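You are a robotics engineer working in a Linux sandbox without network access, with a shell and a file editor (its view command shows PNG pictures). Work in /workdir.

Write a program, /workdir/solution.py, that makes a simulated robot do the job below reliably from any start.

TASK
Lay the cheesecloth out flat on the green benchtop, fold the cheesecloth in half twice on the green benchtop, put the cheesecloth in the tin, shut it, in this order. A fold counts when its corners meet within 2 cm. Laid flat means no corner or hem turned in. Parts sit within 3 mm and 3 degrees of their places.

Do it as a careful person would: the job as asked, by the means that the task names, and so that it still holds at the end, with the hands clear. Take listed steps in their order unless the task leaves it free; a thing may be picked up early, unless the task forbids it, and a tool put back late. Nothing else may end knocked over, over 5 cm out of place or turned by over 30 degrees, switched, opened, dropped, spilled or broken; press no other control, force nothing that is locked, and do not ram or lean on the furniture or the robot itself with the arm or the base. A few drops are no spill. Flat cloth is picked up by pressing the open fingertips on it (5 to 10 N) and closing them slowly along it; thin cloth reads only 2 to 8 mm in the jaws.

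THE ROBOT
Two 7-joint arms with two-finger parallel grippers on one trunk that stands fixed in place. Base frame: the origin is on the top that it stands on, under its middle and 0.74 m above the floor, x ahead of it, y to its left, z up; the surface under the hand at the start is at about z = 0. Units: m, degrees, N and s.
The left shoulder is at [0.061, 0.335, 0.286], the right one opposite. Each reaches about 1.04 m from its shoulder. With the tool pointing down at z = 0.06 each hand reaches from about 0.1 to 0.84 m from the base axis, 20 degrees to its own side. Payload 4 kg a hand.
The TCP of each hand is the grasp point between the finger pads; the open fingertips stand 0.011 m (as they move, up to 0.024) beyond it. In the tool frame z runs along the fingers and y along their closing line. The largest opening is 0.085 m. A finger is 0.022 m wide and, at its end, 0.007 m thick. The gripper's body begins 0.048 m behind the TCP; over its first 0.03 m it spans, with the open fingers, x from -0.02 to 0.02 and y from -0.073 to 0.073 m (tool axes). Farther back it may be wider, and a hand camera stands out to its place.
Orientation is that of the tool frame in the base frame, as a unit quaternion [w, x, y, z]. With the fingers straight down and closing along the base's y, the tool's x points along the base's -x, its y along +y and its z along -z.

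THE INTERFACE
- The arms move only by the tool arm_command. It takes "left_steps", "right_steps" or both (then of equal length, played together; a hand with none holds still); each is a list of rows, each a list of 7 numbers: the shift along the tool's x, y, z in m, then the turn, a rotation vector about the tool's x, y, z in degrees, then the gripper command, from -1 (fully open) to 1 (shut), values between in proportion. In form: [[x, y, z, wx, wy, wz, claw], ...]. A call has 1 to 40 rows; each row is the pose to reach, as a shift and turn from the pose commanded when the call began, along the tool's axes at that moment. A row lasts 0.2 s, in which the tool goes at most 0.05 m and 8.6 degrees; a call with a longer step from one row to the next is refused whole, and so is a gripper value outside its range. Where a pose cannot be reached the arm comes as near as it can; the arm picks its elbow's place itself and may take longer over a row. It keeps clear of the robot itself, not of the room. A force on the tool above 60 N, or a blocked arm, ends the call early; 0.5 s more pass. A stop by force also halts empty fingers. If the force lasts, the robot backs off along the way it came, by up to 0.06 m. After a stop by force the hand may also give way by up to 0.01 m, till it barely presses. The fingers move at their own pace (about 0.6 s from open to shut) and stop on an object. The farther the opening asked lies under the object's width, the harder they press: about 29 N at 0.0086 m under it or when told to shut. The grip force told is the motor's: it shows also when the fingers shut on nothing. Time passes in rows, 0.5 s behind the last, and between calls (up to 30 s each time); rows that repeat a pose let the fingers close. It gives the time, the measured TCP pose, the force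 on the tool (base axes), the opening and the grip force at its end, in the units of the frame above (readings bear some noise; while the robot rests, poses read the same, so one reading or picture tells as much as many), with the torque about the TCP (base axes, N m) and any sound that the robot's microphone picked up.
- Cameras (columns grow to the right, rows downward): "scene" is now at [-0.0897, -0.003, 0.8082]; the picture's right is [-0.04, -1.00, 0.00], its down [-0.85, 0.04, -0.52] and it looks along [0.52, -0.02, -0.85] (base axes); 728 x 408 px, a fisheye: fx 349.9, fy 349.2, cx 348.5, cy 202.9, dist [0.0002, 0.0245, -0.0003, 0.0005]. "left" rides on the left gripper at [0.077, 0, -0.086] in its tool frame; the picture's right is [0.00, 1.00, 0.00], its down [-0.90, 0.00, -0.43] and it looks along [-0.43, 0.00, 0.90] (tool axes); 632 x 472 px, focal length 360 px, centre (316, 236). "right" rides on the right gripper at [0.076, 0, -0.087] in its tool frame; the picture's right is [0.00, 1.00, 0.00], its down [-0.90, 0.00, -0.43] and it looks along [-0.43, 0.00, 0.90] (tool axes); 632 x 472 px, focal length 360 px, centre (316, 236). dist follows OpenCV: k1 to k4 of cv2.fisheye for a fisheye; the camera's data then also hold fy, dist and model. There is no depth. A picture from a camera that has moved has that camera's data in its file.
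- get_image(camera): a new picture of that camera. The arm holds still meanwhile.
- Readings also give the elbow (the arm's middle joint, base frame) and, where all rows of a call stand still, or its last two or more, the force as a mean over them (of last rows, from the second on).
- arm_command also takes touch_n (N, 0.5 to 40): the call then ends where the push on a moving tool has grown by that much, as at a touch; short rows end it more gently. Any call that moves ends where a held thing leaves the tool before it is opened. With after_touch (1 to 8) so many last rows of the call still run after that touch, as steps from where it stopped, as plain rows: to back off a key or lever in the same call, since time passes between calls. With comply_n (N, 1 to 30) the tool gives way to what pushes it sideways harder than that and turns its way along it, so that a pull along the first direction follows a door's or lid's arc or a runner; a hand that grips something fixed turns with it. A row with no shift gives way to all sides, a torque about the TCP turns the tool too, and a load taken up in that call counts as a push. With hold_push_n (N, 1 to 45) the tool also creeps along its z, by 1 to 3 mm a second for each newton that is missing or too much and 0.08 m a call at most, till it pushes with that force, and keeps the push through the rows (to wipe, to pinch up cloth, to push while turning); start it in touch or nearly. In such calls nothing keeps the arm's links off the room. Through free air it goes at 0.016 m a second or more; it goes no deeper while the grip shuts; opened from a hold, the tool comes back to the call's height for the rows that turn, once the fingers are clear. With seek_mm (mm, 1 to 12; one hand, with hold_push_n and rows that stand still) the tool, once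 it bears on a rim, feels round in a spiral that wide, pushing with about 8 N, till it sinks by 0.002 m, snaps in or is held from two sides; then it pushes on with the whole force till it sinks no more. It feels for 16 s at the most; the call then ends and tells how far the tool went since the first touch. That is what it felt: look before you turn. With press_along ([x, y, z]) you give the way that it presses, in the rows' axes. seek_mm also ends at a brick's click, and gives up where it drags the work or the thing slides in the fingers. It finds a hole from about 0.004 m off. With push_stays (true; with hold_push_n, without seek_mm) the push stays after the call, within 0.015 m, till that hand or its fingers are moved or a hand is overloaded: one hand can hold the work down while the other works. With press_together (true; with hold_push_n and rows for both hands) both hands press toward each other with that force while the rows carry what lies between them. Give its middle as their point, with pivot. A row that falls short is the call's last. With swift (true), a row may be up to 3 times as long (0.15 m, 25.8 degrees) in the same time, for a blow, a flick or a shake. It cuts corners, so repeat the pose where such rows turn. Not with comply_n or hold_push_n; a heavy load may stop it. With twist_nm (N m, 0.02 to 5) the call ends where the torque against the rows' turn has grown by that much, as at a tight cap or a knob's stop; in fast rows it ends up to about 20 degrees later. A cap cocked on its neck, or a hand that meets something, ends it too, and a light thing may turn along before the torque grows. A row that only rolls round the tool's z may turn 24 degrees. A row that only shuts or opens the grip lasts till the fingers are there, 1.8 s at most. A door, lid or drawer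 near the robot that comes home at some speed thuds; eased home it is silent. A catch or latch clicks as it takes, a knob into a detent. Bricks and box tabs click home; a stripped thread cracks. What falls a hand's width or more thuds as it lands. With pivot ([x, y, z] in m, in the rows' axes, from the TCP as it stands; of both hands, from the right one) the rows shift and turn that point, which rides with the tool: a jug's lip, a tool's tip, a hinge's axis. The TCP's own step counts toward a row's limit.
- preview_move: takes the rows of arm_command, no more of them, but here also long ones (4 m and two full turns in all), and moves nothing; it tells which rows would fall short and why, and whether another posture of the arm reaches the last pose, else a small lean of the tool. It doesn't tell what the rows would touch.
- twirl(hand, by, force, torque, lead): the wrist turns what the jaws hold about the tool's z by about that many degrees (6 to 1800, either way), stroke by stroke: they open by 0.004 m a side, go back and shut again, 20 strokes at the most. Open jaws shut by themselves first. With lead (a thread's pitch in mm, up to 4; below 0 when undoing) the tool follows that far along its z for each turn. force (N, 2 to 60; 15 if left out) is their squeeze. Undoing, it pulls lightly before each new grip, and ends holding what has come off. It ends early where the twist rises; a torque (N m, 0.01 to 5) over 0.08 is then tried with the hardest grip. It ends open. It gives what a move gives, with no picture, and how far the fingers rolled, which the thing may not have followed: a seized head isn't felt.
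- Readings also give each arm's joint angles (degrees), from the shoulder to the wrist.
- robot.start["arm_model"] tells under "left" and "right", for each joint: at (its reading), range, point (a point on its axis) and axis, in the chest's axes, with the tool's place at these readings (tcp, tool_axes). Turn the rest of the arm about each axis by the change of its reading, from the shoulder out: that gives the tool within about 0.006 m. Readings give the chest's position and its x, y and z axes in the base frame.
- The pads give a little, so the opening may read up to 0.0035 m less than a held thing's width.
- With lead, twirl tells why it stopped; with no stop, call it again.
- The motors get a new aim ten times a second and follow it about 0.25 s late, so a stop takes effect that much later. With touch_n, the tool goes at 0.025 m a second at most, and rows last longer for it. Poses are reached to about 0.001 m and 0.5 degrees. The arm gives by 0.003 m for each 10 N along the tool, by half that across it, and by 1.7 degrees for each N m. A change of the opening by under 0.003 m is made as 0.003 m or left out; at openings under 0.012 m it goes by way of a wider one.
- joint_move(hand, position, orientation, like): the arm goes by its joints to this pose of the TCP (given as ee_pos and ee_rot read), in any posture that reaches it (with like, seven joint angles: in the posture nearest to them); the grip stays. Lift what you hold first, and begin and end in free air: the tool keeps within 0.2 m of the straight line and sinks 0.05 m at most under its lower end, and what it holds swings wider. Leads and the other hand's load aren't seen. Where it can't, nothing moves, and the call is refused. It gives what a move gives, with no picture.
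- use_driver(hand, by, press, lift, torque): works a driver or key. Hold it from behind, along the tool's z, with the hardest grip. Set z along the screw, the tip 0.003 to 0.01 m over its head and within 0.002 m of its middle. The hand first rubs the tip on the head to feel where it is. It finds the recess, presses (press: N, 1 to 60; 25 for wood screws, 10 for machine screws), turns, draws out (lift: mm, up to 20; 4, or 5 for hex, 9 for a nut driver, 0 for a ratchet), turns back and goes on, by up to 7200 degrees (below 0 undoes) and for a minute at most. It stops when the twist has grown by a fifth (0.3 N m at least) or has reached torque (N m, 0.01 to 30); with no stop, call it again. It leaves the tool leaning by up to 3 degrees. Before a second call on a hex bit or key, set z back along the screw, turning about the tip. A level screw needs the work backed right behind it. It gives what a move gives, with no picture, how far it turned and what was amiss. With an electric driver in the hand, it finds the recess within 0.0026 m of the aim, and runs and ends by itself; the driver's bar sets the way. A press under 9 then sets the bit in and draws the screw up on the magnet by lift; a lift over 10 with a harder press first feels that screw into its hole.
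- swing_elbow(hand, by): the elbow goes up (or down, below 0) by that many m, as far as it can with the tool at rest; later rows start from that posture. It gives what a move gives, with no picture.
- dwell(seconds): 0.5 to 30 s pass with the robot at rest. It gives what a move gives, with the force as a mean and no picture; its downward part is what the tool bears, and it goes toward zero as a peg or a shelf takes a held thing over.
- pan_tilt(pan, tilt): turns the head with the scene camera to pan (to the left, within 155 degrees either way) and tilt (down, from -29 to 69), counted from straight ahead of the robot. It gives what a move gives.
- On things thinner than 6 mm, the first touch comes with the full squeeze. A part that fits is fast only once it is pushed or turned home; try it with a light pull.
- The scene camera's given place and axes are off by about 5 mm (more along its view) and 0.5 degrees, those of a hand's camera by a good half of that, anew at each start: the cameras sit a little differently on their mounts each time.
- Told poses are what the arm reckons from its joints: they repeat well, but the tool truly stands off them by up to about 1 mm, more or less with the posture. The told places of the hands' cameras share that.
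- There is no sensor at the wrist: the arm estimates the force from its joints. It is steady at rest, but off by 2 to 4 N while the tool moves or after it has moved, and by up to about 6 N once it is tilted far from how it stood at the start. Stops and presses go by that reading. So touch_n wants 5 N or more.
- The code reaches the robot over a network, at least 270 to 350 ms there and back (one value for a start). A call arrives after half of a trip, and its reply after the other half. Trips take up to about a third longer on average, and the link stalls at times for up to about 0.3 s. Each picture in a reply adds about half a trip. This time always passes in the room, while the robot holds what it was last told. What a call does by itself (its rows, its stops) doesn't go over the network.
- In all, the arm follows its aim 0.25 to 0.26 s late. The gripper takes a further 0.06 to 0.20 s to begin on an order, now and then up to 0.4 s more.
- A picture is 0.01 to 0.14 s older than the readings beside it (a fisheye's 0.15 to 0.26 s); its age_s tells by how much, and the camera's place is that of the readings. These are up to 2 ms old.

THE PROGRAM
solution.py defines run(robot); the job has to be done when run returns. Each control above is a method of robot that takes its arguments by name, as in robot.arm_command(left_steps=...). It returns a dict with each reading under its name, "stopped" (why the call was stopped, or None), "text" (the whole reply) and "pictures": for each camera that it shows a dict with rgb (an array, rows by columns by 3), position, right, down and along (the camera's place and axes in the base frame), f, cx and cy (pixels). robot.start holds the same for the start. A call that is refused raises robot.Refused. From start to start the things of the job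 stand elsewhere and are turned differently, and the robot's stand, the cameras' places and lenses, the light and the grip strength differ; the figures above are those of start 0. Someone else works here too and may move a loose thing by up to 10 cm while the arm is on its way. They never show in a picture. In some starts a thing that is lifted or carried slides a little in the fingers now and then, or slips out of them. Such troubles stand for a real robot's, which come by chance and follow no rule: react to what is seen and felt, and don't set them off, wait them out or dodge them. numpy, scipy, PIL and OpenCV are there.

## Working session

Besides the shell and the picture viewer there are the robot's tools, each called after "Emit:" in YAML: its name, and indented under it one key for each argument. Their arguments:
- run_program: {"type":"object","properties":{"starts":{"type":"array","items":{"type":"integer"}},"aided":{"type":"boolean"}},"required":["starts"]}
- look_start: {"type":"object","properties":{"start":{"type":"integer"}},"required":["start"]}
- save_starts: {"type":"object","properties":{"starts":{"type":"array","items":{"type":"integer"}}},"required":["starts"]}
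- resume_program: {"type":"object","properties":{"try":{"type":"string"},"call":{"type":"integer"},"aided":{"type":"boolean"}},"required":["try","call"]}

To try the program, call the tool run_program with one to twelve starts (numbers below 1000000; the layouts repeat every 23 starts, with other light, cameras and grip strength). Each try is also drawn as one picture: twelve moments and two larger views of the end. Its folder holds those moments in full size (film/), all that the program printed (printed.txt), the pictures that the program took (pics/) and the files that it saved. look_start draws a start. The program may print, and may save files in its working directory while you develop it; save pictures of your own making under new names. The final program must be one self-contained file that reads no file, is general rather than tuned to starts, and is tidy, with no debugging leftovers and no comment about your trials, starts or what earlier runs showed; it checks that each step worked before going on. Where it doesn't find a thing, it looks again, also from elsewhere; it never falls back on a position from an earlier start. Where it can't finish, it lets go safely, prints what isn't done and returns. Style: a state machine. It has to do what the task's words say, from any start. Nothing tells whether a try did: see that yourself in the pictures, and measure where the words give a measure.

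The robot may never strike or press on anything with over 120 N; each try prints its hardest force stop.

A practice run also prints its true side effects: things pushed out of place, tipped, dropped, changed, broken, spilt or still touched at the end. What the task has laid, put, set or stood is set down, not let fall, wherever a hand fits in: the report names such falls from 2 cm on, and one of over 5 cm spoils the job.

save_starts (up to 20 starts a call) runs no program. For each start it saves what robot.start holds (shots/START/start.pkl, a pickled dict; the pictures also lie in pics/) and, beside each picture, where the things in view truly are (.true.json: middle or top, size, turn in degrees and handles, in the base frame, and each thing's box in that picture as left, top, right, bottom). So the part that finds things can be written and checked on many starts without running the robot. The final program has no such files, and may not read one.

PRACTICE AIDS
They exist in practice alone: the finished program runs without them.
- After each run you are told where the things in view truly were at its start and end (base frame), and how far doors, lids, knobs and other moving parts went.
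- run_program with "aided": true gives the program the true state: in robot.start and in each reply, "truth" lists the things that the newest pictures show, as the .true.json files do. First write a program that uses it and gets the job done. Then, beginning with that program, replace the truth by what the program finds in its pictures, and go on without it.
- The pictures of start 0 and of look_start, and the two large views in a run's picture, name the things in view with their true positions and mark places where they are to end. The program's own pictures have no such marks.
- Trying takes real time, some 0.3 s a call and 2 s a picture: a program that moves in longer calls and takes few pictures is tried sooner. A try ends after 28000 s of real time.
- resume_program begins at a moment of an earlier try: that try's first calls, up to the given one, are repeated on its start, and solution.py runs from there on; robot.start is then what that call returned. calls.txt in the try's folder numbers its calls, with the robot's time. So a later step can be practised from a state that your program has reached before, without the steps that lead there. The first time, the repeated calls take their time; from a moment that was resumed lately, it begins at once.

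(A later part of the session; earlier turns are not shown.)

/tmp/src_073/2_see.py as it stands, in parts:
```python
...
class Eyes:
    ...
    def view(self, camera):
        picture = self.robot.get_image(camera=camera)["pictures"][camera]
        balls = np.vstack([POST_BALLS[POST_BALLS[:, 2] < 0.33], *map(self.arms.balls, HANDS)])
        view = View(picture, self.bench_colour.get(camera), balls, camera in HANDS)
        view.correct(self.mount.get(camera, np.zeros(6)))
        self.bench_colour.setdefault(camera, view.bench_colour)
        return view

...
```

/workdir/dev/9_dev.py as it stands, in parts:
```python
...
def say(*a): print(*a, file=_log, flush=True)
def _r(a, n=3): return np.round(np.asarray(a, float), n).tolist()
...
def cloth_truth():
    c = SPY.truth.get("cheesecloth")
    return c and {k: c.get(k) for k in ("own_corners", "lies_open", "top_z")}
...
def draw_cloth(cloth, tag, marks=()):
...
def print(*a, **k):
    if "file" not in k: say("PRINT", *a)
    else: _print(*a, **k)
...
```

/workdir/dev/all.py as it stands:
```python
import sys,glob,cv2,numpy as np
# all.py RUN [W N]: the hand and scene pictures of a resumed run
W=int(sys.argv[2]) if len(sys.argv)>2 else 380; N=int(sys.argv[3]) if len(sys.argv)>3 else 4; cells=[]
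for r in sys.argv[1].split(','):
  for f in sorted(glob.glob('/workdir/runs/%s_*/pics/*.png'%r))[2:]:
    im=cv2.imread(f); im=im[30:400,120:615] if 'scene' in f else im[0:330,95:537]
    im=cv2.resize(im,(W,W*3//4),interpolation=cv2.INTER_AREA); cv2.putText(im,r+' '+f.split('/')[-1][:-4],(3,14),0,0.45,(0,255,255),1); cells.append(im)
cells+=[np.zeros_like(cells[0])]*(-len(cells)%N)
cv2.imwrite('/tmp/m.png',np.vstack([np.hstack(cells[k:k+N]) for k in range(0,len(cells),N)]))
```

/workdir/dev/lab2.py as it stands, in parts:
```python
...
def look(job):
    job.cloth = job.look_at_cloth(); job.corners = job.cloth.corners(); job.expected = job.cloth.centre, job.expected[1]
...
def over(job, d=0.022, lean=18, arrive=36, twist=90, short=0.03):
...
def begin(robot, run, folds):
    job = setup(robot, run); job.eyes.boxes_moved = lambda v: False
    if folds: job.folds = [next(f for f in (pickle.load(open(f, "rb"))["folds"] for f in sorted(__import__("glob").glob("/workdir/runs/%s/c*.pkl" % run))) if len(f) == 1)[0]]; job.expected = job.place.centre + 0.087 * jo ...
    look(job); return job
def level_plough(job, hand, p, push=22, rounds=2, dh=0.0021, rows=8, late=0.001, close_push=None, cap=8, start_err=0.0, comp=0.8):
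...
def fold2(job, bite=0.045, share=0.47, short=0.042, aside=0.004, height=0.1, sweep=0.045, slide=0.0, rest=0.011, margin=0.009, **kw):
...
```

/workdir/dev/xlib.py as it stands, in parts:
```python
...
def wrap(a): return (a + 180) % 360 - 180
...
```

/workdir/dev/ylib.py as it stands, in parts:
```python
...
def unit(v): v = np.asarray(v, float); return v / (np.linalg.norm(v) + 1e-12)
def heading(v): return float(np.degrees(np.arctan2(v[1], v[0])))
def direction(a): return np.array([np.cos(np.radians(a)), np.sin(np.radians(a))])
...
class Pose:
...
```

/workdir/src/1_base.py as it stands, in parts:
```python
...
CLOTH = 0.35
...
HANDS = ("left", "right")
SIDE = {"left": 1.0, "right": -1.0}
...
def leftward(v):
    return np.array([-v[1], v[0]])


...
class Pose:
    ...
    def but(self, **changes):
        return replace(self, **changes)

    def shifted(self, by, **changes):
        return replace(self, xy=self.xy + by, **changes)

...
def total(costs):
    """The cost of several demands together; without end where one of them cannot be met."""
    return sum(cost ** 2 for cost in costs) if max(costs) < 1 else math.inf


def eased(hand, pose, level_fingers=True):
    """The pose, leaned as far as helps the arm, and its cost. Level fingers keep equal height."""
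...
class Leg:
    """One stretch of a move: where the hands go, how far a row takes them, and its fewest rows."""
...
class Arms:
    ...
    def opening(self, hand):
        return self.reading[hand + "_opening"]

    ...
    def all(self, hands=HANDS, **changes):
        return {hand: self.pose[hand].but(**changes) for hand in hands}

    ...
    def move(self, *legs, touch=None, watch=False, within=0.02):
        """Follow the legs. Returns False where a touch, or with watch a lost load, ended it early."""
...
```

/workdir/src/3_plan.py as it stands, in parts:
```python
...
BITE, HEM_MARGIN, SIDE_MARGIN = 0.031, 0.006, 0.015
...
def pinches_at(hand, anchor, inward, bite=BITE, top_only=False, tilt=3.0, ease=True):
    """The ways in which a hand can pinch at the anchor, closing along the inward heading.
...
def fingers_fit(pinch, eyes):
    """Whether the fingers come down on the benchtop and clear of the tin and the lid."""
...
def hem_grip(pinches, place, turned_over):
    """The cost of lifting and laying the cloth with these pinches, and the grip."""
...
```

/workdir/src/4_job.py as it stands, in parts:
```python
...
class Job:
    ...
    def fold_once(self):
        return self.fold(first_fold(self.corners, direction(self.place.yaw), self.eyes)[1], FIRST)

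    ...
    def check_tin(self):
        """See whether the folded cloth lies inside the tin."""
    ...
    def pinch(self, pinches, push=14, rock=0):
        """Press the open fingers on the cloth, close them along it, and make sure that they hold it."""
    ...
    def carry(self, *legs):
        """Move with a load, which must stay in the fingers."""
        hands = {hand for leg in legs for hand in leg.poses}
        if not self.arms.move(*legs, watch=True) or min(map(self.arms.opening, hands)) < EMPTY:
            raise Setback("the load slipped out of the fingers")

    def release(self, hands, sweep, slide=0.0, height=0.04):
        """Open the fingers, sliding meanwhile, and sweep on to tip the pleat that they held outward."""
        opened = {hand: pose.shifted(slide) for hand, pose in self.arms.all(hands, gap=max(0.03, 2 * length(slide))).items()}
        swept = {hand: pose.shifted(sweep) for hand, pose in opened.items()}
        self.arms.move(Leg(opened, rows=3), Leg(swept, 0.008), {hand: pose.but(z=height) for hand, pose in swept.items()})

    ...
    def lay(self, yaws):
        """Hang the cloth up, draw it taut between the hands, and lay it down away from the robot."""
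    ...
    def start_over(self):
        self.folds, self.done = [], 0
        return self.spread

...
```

View /tmp/p.png

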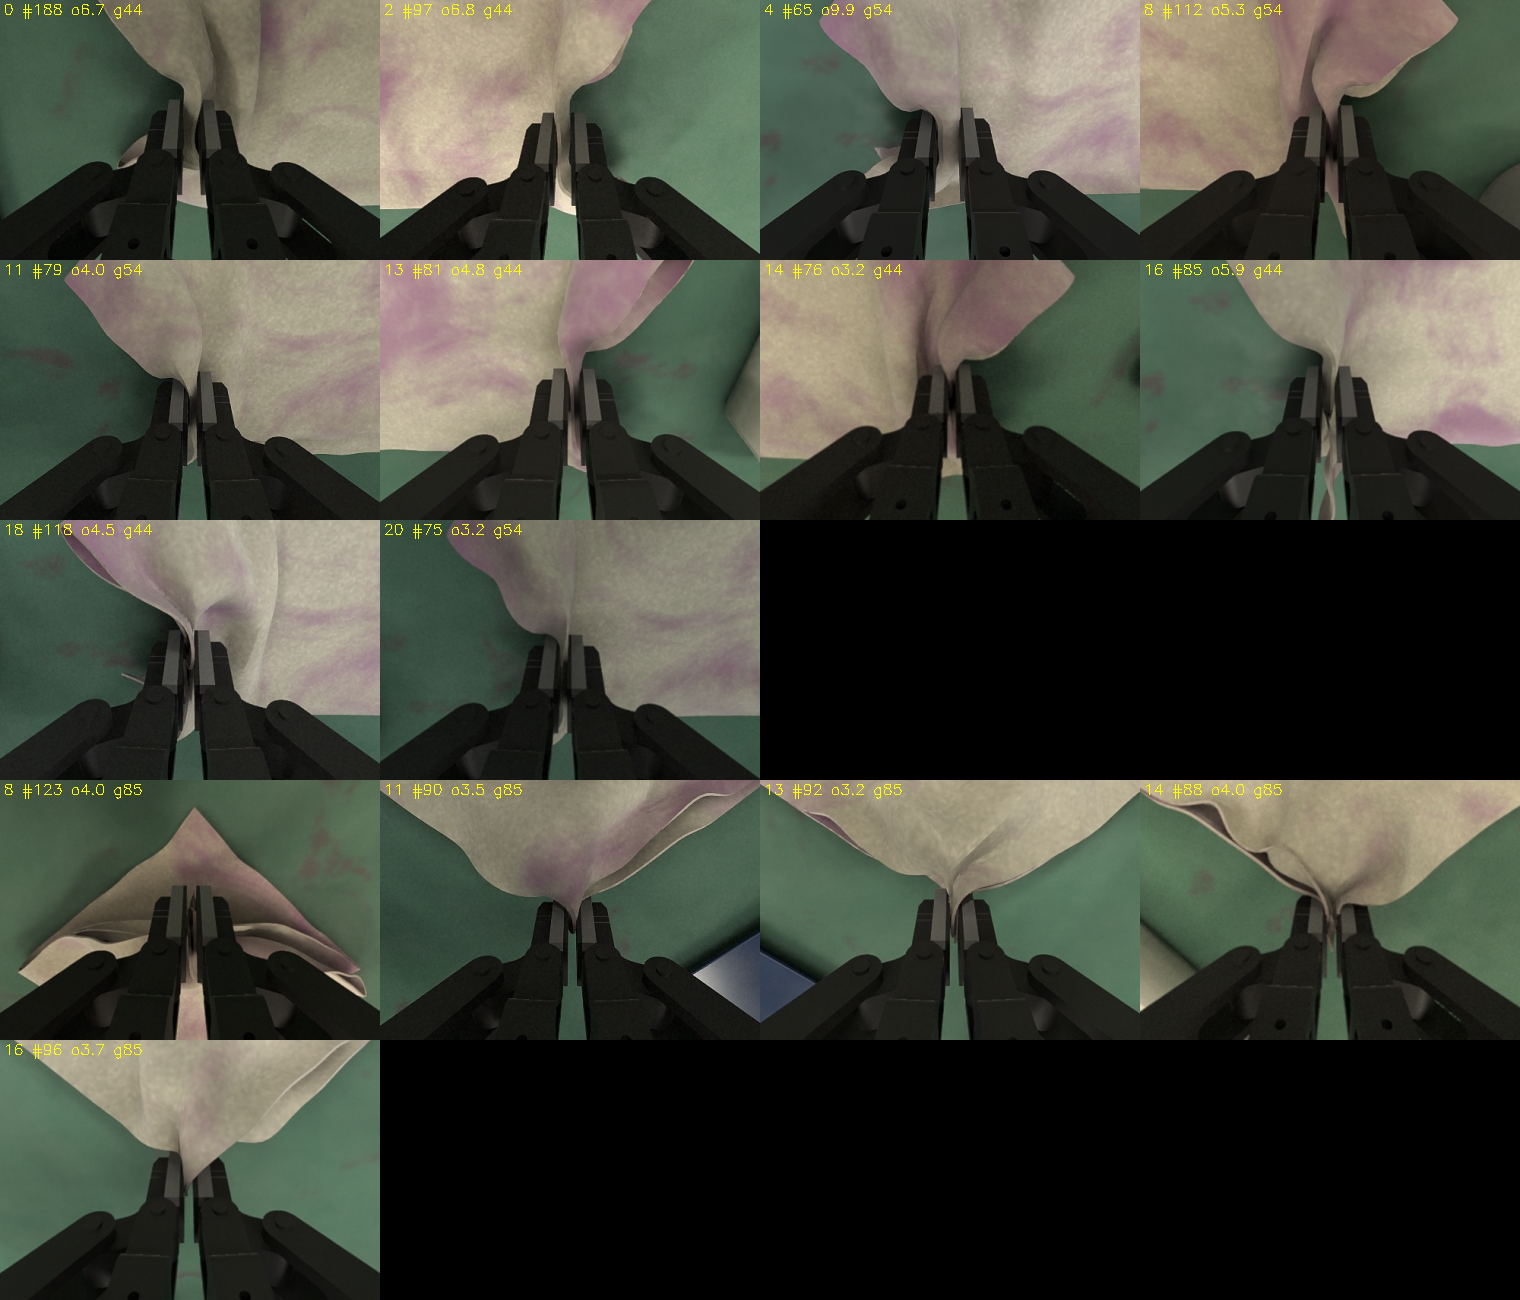

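View /tmp/m.png

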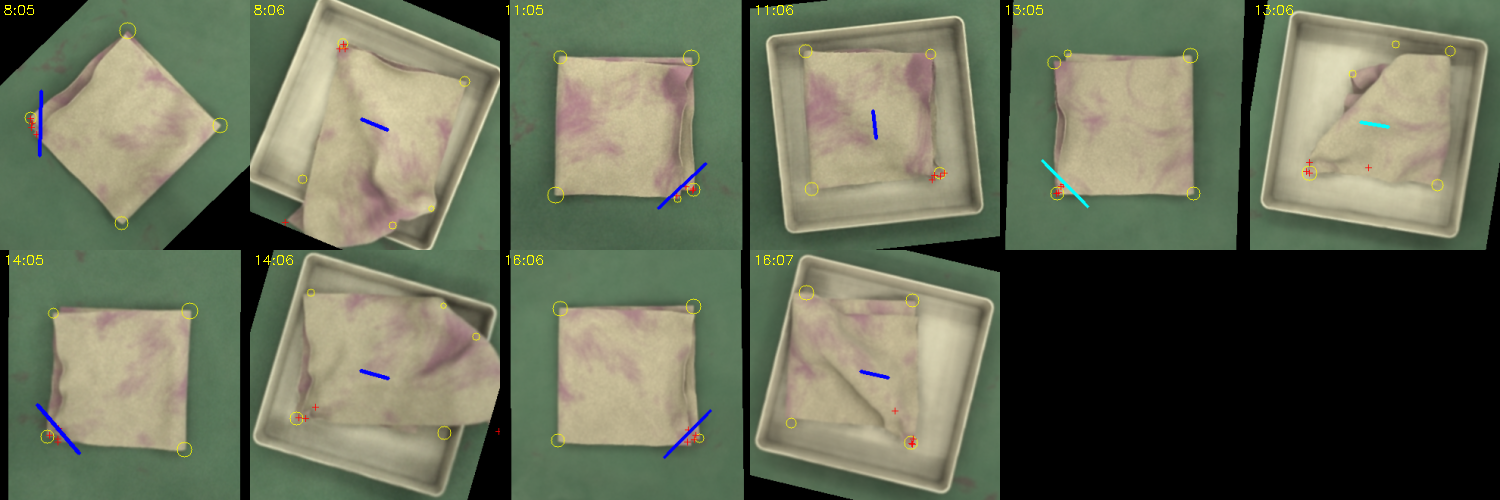

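```bash
cd /workdir; grep -h PEEK runs/084_*/log.txt | grep '"folds": 1' | sed 's/.*"opening": \([0-9.]*\).*own_corners": \(.*\), "lies.*/\1 \2/'; cat >> dev/lab2.py <<'EOF'
def stow3(job, bite=0.04, share=0.5, margin=0.009, comb=True, **kw):
    global HEM_MARGIN
    arms, eyes = job.arms, job.eyes; loose, u0 = job.folds
    a, b = sorted(sorted(job.corners, key=lambda q: q @ u0)[:2], key=lambda q: -q @ loose)
    u = leftward(unit(b - a)); u = u * np.sign(u @ u0); edge = a + share * (b - a); drop = CLOTH / 2 - bite; end = CLOTH / 4 - bite + 0.012; options = []
    steps = ((-0.15, drop + 0.085), (-0.15, drop + 0.03), (-0.115, drop + 0.025), (-0.04, drop - 0.01), (end - 0.035, 0.08), (end - 0.005, 0.035), (end, 0.012))
    HEM_MARGIN = margin
    for hand, k in itertools.product(HANDS, range(4)):
        way = direction(eyes.tin.yaw + 90 * k); turn = wrap(heading(-way) - heading(u)); aside = (edge - (a + b) / 2) @ leftward(u) * leftward(-way)
        for p in pinches_at(hand, edge + bite * u, heading(u), bite, tilt=0):
            if p.cost < 1 and fingers_fit(p, eyes):
                path = [eased(hand, Pose(eyes.tin.centre + aside + ahead * way, z, p.pose.yaw + turn, 0.0), z < 0.05) for ahead, z in steps]
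                options.append((total([p.cost, max(c for c, _ in path)]) + abs(turn) / 500, hand, p, [q for _, q in path], way))
    HEM_MARGIN = 0.006
    if not options: return job.start_over()
    cost, hand, p, path, way = min(options, key=lambda o: o[0]); say("  PLAN", cost)
    pose, base = level_plough(job, hand, p, **{"rounds": 0, "dh": 0.003, "late": 0, "push": 16, **kw}); draw_cloth(job.cloth, "cloth", [(hand, p)])
    held = arms.pose[hand].but(lean=base)
    arms.move(Leg({hand: held.but(z=0.02)}, 0.01), Leg({hand: held.shifted(0.01 * u, z=0.06)}, 0.015), within=1.0); say("  OPENING %.1f" % (1000 * arms.opening(hand)))
    job.carry(Leg({hand: eased(hand, held.shifted(0.06 * u, z=path[0].z, lean=(0.0, 0.0)), False)[1]}, 0.02), Leg({hand: path[0]}, 0.025, arc=True), Leg({hand: path[0]}, rows=2))
    job.eyes.view(hand); say("  PEEK", SPY.n, hand, json.dumps(dict(anchor=_r(p.anchor, 4), inward=p.inward, gap=p.pose.gap, opening=arms.opening(hand), folds=len(job.folds))), json.dumps(cloth_truth()))
    job.carry(*(Leg({hand: q}, 0.015) for q in path[1:]))
    job.release([hand], 0.015 * way, 0 * way, 0.07)
    return job.check_tin
def precurl(job, bite=0.031, spot=0.25):
    """Crease both side hems in the far half, then lay the cloth again turned over."""
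    arms, place = job.arms, job.place; w = direction(place.yaw); c = job.corners
    order = sorted(c, key=lambda q: q @ w); near = {h: max(order[:2], key=lambda q: SIDE[h] * q @ leftward(w)) for h in HANDS}; far = {h: max(order[2:], key=lambda q: SIDE[h] * q @ leftward(w)) for h in HANDS}
    v = unit(near["left"] - near["right"]); w = -leftward(v)
    pinches = {h: min(pinches_at(h, far[h] + spot * (near[h] - far[h]) - SIDE[h] * bite * v, heading(-SIDE[h] * v), bite), key=lambda p: p.cost) for h in HANDS}
    job.pinch(pinches)
    arms.move(Leg(arms.all(z=0.006), 0.01)); opened = {h: pinches[h].pose.but(z=0.004) for h in HANDS}
    arms.move(Leg(opened, rows=4), {h: p.but(z=0.05) for h, p in opened.items()})
    best = min((hem_grip(dict(zip(HANDS, pair)), place, True) for pair in itertools.product(*(pinches_at(h, near[h] + BITE * w - SIDE[h] * 0.018 * v, heading(w)) for h in HANDS))), key=lambda o: o[0])
    say("  PLAN", best[0])
    job.pinch(best[1][0]); job.lay(best[1][1]); job.expected = place.centre, place.yaw
EOF
cat > dev/variant.py <<'EOF'
exec(open("/workdir/dev/lab2.py").read(), globals())
def experiment(robot):
    job = begin(robot, "077_start20", 0)
    precurl(job); look(job)
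    job.fold_once(); look(job)
    say("STATE fold_again"); fold2(job, bite=0.03, short=0.022, sweep=0.02, slide=0.01); look(job)
    say("STATE stow"); stow3(job); job.check_tin()
EOF
```

```text
0.0067 [[0.195, 0.055, 0.001], [0.208, 0.045, 0.02], [0.249, -0.268, 0.031], [0.256, -0.268, 0.029]]
0.004 [[0.217, -0.137, 0.001], [0.247, 0.197, 0.029], [0.25, 0.194, 0.049], [0.222, -0.128, 0.003]]
0.0048 [[0.228, 0.262, 0.003], [0.229, -0.073, 0.039], [0.242, -0.081, 0.028], [0.231, 0.259, 0.001]]
0.0032 [[0.287, -0.219, 0.015], [0.243, 0.092, 0.001], [0.239, 0.09, 0.002], [0.282, -0.233, 0.027]]
0.0059 [[0.234, 0.131, 0.049], [0.241, 0.097, 0.078], [0.217, -0.203, 0.009], [0.231, -0.195, 0.01]]
0.0045 [[0.226, -0.218, 0.002], [0.261, 0.118, 0.013], [0.247, 0.112, 0.048], [0.225, -0.214, 0.003]]
0.0068 [[0.169, 0.095, 0.061], [0.155, -0.176, 0.002], [0.158, -0.224, 0.001], [0.19, 0.096, 0.027]]
0.0032 [[0.252, -0.237, 0.001], [0.293, 0.089, 0.034], [0.295, 0.095, 0.045], [0.253, -0.222, 0.007]]
0.0099 [[0.218, -0.195, 0.002], [0.276, 0.129, 0.018], [0.26, 0.132, 0.055], [0.231, -0.193, 0.017]]
0.0053 [[0.105, 0.064, 0.043], [0.331, 0.297, 0.001], [0.324, 0.299, 0.002], [0.112, 0.061, 0.043]]
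```

Emit:
resume_program:
  try: "077_start20"
  call: 60
  aided: true

```text
start 20: the program ran to its end; ended at 317 s after 63 calls; force stops 0; side effects: none; picture: runs/085_start20/film.png
truly, at the start (base frame, m): cheesecloth middle [0.378, -0.06, 0.019], its own corners [[0.314, -0.133, 0.001], [0.323, -0.014, 0.001], [0.33, -0.003, 0.013], [0.453, -0.162, 0.001]], 26% lying open; green benchtop top [0.28, -0.05, 0.0], turned -90.0 degrees; cloth tin top [0.365, 0.315, 0.004], turned -86.0 degrees; tin middle [0.365, 0.315, 0.023], turned -86.0 degrees; blue tin lid middle [0.378, -0.471, 0.022], turned 28.0 degrees
truly, at the end (base frame, m): cheesecloth middle [0.363, 0.321, 0.01], its own corners [[0.293, 0.238, 0.008], [0.291, 0.245, 0.019], [0.267, 0.248, 0.015], [0.31, 0.228, 0.005]], 26% lying open; green benchtop top [0.28, -0.05, 0.0], turned -90.0 degrees; cloth tin top [0.365, 0.315, 0.004], turned -86.0 degrees; tin middle [0.365, 0.315, 0.023], turned -86.0 degrees; blue tin lid middle [0.378, -0.471, 0.022], turned 28.0 degrees
```

```bash
cd /workdir; grep -v "^    #" runs/085*/log.txt | cut -c1-250; python3 dev/all.py 085
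```

```text
  SHAPE area 0.1260 whole True sides [0.3549, 0.3508, 0.3556, 0.3503] blunt [0.001, 0.002, 0.004, 0.003] wavy 0.0048 creases 0 corners [[0.259, 0.111], [0.265, -0.243], [0.616, -0.233], [0.609, 0.122]]
  TRUE {"own_corners": [[0.264, -0.242, 0.008], [0.255, 0.11, 0.001], [0.6, 0.122, 0.009], [0.607, -0.227, 0.013]], "lies_open": 0.98, "top_z": 0.013}
  PINCH [('left', [0.522, 0.089], -89, -179, [-0.0, 3.0], 0.0, False), ('right', [0.528, -0.205], 91, -179, [0.0, -3.0], 0.0, False)]
  OPENING 2.1 2.3
  PLAN 0.0609246176918725
  PINCH [('left', [0.29, 0.094], 1, -269, [-3.0, -0.0], 0.0, False), ('right', [0.296, -0.225], 1, -89, [-3.0, 15.0], 0.22, False)]
  OPENING 2.1 2.8
  HELD {"own_corners": [[0.555, -0.234, 0.001], [0.558, 0.116, 0.004], [0.275, 0.133, 0.001], [0.26, -0.216, 0.001]], "lies_open": 0.88, "top_z": 0.019}
  RELEASED {"own_corners": [[0.582, -0.232, 0.011], [0.592, 0.114, 0.011], [0.275, 0.133, 0.001], [0.26, -0.216, 0.001]], "lies_open": 0.94, "top_z": 0.013}
  SHAPE area 0.1200 whole True sides [0.3396, 0.3552, 0.3326, 0.3573] blunt [0.002, 0.006, 0.001, 0.001] wavy 0.0036 creases 0 corners [[0.25, -0.22], [0.589, -0.239], [0.601, 0.116], [0.269, 0.136]]
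  TRUE {"own_corners": [[0.584, -0.233, 0.004], [0.598, 0.115, 0.007], [0.279, 0.135, 0.001], [0.264, -0.217, 0.001]], "lies_open": 0.94, "top_z": 0.01}
STATE fold_once t=226.3 real=114
  PINCH [('right', [0.564, -0.216], 177, -93, [3.0, -0.0], 0.0, False), ('left', [0.574, 0.096], 177, -93, [3.0, -0.0], 0.0, False)]
  OPENING 1.6 2.1
  HELD {"own_corners": [[0.266, -0.213, 0.029], [0.284, 0.114, 0.012], [0.274, 0.136, 0.001], [0.268, -0.215, 0.001]], "lies_open": 0.45, "top_z": 0.029}
  RELEASED {"own_corners": [[0.25, -0.212, 0.006], [0.274, 0.124, 0.012], [0.273, 0.136, 0.001], [0.267, -0.214, 0.001]], "lies_open": 0.45, "top_z": 0.02}
  SHAPE area 0.0586 whole True sides [0.1656, 0.3624, 0.1617, 0.3588] blunt [0.002, 0.001, 0.0, 0.002] wavy 0.0060 creases 153 corners [[0.251, -0.218], [0.416, -0.225], [0.426, 0.137], [0.264, 0.141]]
  TRUE {"own_corners": [[0.25, -0.212, 0.006], [0.274, 0.124, 0.012], [0.273, 0.136, 0.001], [0.267, -0.214, 0.001]], "lies_open": 0.45, "top_z": 0.02}
STATE fold_again
  PINCH [('left', [0.339, 0.109], -92, -182, [-0.0, 0.0], 0.0, False)]
  LEVEL t2.63 z1.0 f-1 q0.04 | t2.52 z-0.8 f22 q0.60 | t8.14 z1.4 f20 q0.00 
  OPENING 2.3
  PEEK 47 left {"anchor": [0.3391, 0.1092], "inward": -91.78246831165347, "gap": 0.039, "opening": 0.0023, "folds": 1} {"own_corners": [[0.251, -0.207, 0.004], [0.306, 0.115, 0.03], [0.293, 0.135, 0.001], [0.267, -0.209, 0.001]], "lies_open": 0.42, "
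  HELD {"own_corners": [[0.25, -0.214, 0.006], [0.284, -0.16, 0.023], [0.32, -0.146, 0.006], [0.267, -0.216, 0.001]], "lies_open": 0.23, "top_z": 0.05}
  RELEASED {"own_corners": [[0.25, -0.214, 0.006], [0.246, -0.2, 0.015], [0.318, -0.145, 0.005], [0.267, -0.216, 0.001]], "lies_open": 0.24, "top_z": 0.031}
  SHAPE area 0.0312 whole True sides [0.1702, 0.1862, 0.1812, 0.1748] blunt [0.003, 0.012, 0.004, 0.005] wavy 0.0118 creases 2518 corners [[0.248, -0.218], [0.417, -0.241], [0.428, -0.055], [0.247, -0.043]]
  TRUE {"own_corners": [[0.25, -0.214, 0.006], [0.246, -0.2, 0.015], [0.318, -0.145, 0.005], [0.267, -0.216, 0.001]], "lies_open": 0.24, "top_z": 0.031}
STATE stow
  PLAN 0.01572397489132993
  LEVEL t3.09 z-0.7 f-1 q0.14 | t2.88 z-1.9 f17 q0.45 | t8.83 z2.1 f16 q-0.16 
  OPENING 3.2
  PEEK 59 left {"anchor": [0.335, -0.0888], "inward": -93.86198744566498, "gap": 0.049, "opening": 0.0032, "folds": 2} {"own_corners": [[0.309, 0.154, 0.075], [0.309, 0.144, 0.09], [0.323, 0.117, 0.104], [0.336, 0.19, 0.059]], "lies_open": 0.08, "top
  HELD {"own_corners": [[0.292, 0.238, 0.008], [0.291, 0.246, 0.02], [0.266, 0.248, 0.011], [0.309, 0.229, 0.005]], "lies_open": 0.24, "top_z": 0.042}
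  RELEASED {"own_corners": [[0.293, 0.238, 0.008], [0.291, 0.245, 0.019], [0.267, 0.248, 0.015], [0.31, 0.228, 0.005]], "lies_open": 0.26, "top_z": 0.032}
STATE check_tin t=312.3 real=327
  BOX tin left [0.367, 0.3144] z 0.0484 tilt 0.00 ('err', [2.0, -0.6], -0.61, 'true', [0.365, 0.315, 0.023], 0)
  SHAPE area 0.0318 whole True sides [0.186, 0.1969, 0.1709, 0.1717] blunt [0.0, 0.026, 0.001, 0.007] wavy 0.0209 creases 591 corners [[0.282, 0.408], [0.261, 0.223], [0.457, 0.239], [0.454, 0.41]]
  TRUE {"own_corners": [[0.293, 0.238, 0.008], [0.291, 0.245, 0.019], [0.267, 0.248, 0.015], [0.31, 0.228, 0.005]], "lies_open": 0.26, "top_z": 0.032}
END t=316.2 real=332 {"own_corners": [[0.293, 0.238, 0.008], [0.291, 0.245, 0.019], [0.267, 0.248, 0.015], [0.31, 0.228, 0.005]], "lies_open": 0.26, "top_z": 0.032} {'name': 'blue tin lid', 'centre': [0.378, -0.471, 0.022], 'size': [0.248, 0.248, 0.0
```

View /tmp/m.png

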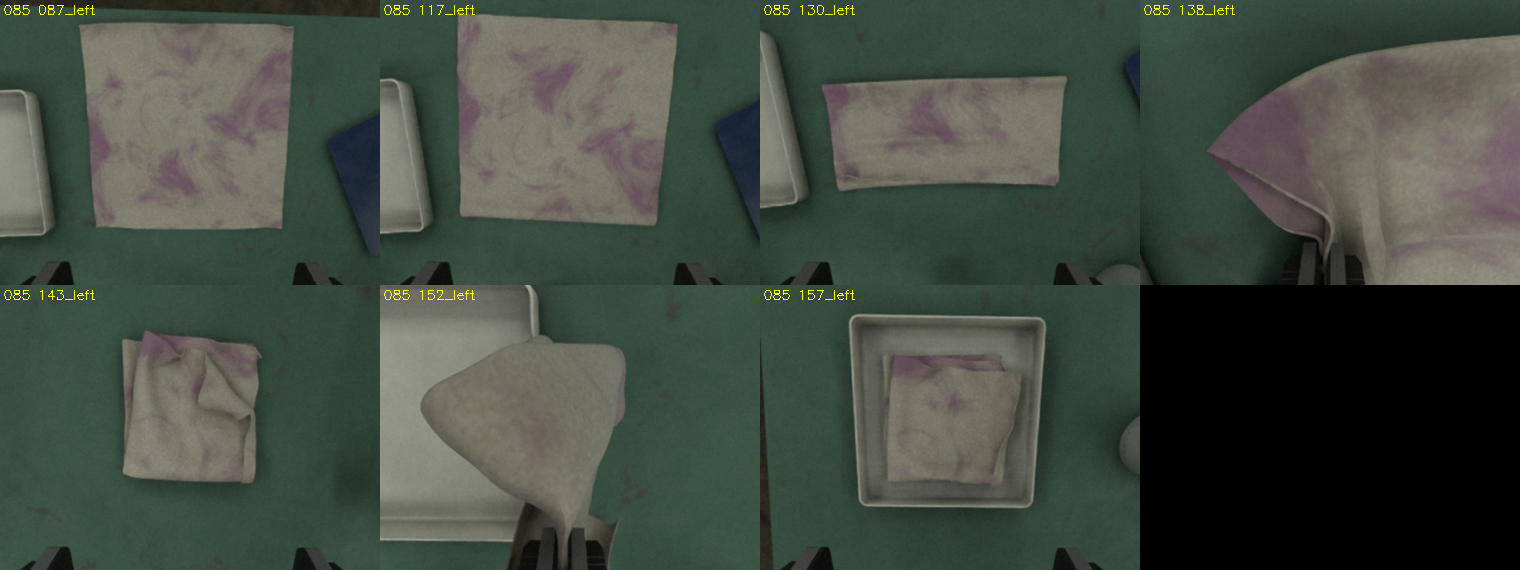

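```bash
cd /workdir; cat > dev/miss.py <<'EOF'
import sys,glob,re,json,numpy as np
def C(l): return np.array(json.JSONDecoder().raw_decode(l[l.index('{"own'):])[0]['own_corners'])*1000
rows=[]
for d in sum([glob.glob('/workdir/runs/%s_*'%r) for r in sys.argv[1:]],[]):
    L=open(d+'/log.txt').read().split('\n'); last=None; top=None; n=0
    for i,l in enumerate(L):
        if l.startswith('  TRUE') and 'null' not in l: last=C(l)
        if l.startswith('STATE'): st=l.split()[1]
        if l.startswith('  PINCH'):
            p=eval(l[7:])[0]; u=np.array([np.cos(np.radians(p[2])),np.sin(np.radians(p[2]))])
            if st=='fold_once': top=set(np.argsort(last[:,:2]@u)[:2]); n=0
            elif st=='fold_again' and top:
                K=next((x for x in L[i:i+25] if x.startswith('  PEEK')),None)
                if not K: continue
                k=C(K); near=np.argsort(last[:,:2]@u)[:2]; t=[a for a in near if a in top]; b=[a for a in near if a not in top]
                if len(t)!=1: continue
                t,b=t[0],b[0]; n+=1
                rows.append(((last[t]-last[b])[:2]@u,d.split('/')[-1].replace('start',''),n,float(re.search(r'"opening": ([\d.]+)',K).group(1))*1000,last[b,2],last[t,2],k[b,2],k[t,2],float(re.search(r'"gap": ([\d.]+)',K).group(1))*1000))
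for r in sorted(rows): print('bottom sticks out %4.0f  %-7s try%d o%4.1f  z before b%2d t%2d  lifted b%2d t%2d g%d'%r, 'MISS' if r[6]<15 else '')
EOF
python3 dev/miss.py 075 076 077 084 085
```

```text
bottom sticks out  -11  084_20  try1 o 3.2  z before b 3 t 4  lifted b34 t45 g54 
bottom sticks out   -6  075_10  try1 o 3.5  z before b 1 t 2  lifted b68 t74 g49 
bottom sticks out   -6  077_4   try1 o 4.3  z before b 8 t 9  lifted b48 t48 g54 
bottom sticks out   -4  077_20  try1 o 3.9  z before b11 t 9  lifted b39 t56 g54 
bottom sticks out   -4  084_2   try1 o 6.8  z before b 1 t 9  lifted b27 t61 g44 
bottom sticks out   -4  075_4   try1 o 4.3  z before b10 t13  lifted b48 t51 g64 
bottom sticks out   -3  077_9   try2 o 3.3  z before b 1 t 2  lifted b30 t59 g54 
bottom sticks out   -3  084_4   try1 o 9.9  z before b 1 t18  lifted b18 t55 g54 
bottom sticks out   -3  084_14  try1 o 3.2  z before b 1 t20  lifted b15 t27 g44 
bottom sticks out   -3  084_11  try1 o 4.0  z before b 1 t 2  lifted b29 t49 g54 
bottom sticks out   -3  077_9   try1 o 2.3  z before b 3 t 4  lifted b37 t69 g54 
bottom sticks out   -2  077_14  try1 o 3.2  z before b 1 t 8  lifted b50 t71 g54 
bottom sticks out   -2  077_9   try3 o 4.0  z before b 1 t 3  lifted b27 t62 g54 
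bottom sticks out   -2  077_4   try1 o 4.0  z before b 1 t 2  lifted b51 t52 g54 
bottom sticks out   -2  077_11  try1 o 4.5  z before b 1 t 2  lifted b43 t48 g54 
bottom sticks out   -1  075_8   try1 o 2.7  z before b 1 t 7  lifted b65 t64 g49 
bottom sticks out   -1  084_8   try1 o 5.3  z before b 1 t 4  lifted b43 t43 g54 
bottom sticks out   -1  075_14  try1 o 4.5  z before b 1 t 3  lifted b57 t69 g64 
bottom sticks out   -0  077_0   try1 o 4.3  z before b 1 t13  lifted b51 t59 g54 
bottom sticks out   -0  077_6   try2 o 3.7  z before b10 t17  lifted b40 t66 g54 
bottom sticks out   -0  075_1   try1 o 6.0  z before b 1 t 9  lifted b44 t71 g49 
bottom sticks out   -0  077_6   try4 o 3.7  z before b 5 t 9  lifted b50 t72 g54 
bottom sticks out    0  077_20  try1 o 4.4  z before b 2 t 4  lifted b41 t46 g54 
bottom sticks out    0  077_13  try1 o 4.4  z before b 1 t 2  lifted b20 t64 g54 
bottom sticks out    1  084_18  try1 o 4.5  z before b 1 t 4  lifted b13 t48 g44 MISS
bottom sticks out    1  077_14  try3 o 4.5  z before b 1 t 3  lifted b37 t37 g54 
bottom sticks out    1  075_2   try1 o 9.2  z before b 1 t 4  lifted b 2 t23 g64 MISS
bottom sticks out    1  075_4   try1 o 4.7  z before b 2 t23  lifted b37 t89 g49 
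bottom sticks out    1  084_0   try1 o 6.7  z before b15 t20  lifted b29 t31 g44 
bottom sticks out    1  077_6   try3 o10.9  z before b 7 t11  lifted b28 t57 g54 
bottom sticks out    2  077_9   try1 o 4.0  z before b 4 t14  lifted b41 t64 g54 
bottom sticks out    2  077_14  try2 o 4.0  z before b 1 t 3  lifted b38 t53 g54 
bottom sticks out    2  075_0   try1 o 3.1  z before b 1 t 3  lifted b40 t54 g64 
bottom sticks out    2  077_20  try2 o 4.4  z before b 8 t 4  lifted b55 t57 g54 
bottom sticks out    3  077_6   try1 o 4.1  z before b 5 t17  lifted b34 t63 g54 
bottom sticks out    3  075_15  try1 o 4.0  z before b 1 t 1  lifted b36 t37 g49 
bottom sticks out    3  084_16  try1 o 5.9  z before b 7 t10  lifted b49 t78 g44 
bottom sticks out    3  075_6   try1 o 4.4  z before b 3 t 1  lifted b59 t53 g49 
bottom sticks out    3  077_8   try1 o 3.6  z before b 1 t 4  lifted b 1 t21 g54 MISS
bottom sticks out    4  077_9   try2 o 6.3  z before b 4 t13  lifted b50 t63 g54 
bottom sticks out    4  077_0   try2 o 8.9  z before b 1 t 3  lifted b37 t51 g54 
bottom sticks out    5  075_2   try1 o 5.3  z before b 1 t 2  lifted b38 t44 g49 
bottom sticks out    7  077_0   try1 o10.8  z before b 2 t 3  lifted b 1 t42 g54 MISS
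bottom sticks out   10  077_13  try1 o 3.6  z before b 1 t17  lifted b48 t52 g54 
bottom sticks out   10  077_13  try2 o 2.7  z before b 2 t12  lifted b49 t53 g54 
bottom sticks out   10  077_10  try1 o 3.9  z before b13 t 1  lifted b31 t39 g54 
bottom sticks out   11  075_9   try1 o 5.0  z before b 1 t 1  lifted b65 t73 g49 
bottom sticks out   11  077_13  try3 o 4.1  z before b 1 t 3  lifted b62 t48 g54 
bottom sticks out   12  085_20  try1 o 2.3  z before b 1 t12  lifted b 1 t30 g39 MISS
bottom sticks out   13  077_11  try1 o 3.2  z before b 1 t13  lifted b 8 t37 g54 MISS
bottom sticks out   14  084_13  try1 o 4.8  z before b 1 t20  lifted b28 t39 g44 
bottom sticks out   15  077_11  try2 o 3.2  z before b 1 t11  lifted b 6 t37 g54 MISS
bottom sticks out   18  075_13  try1 o 3.2  z before b 1 t14  lifted b42 t57 g64 
bottom sticks out   19  077_10  try2 o 9.0  z before b 6 t 1  lifted b22 t24 g54 
bottom sticks out   19  077_4   try1 o 4.7  z before b 5 t24  lifted b26 t65 g54 
```

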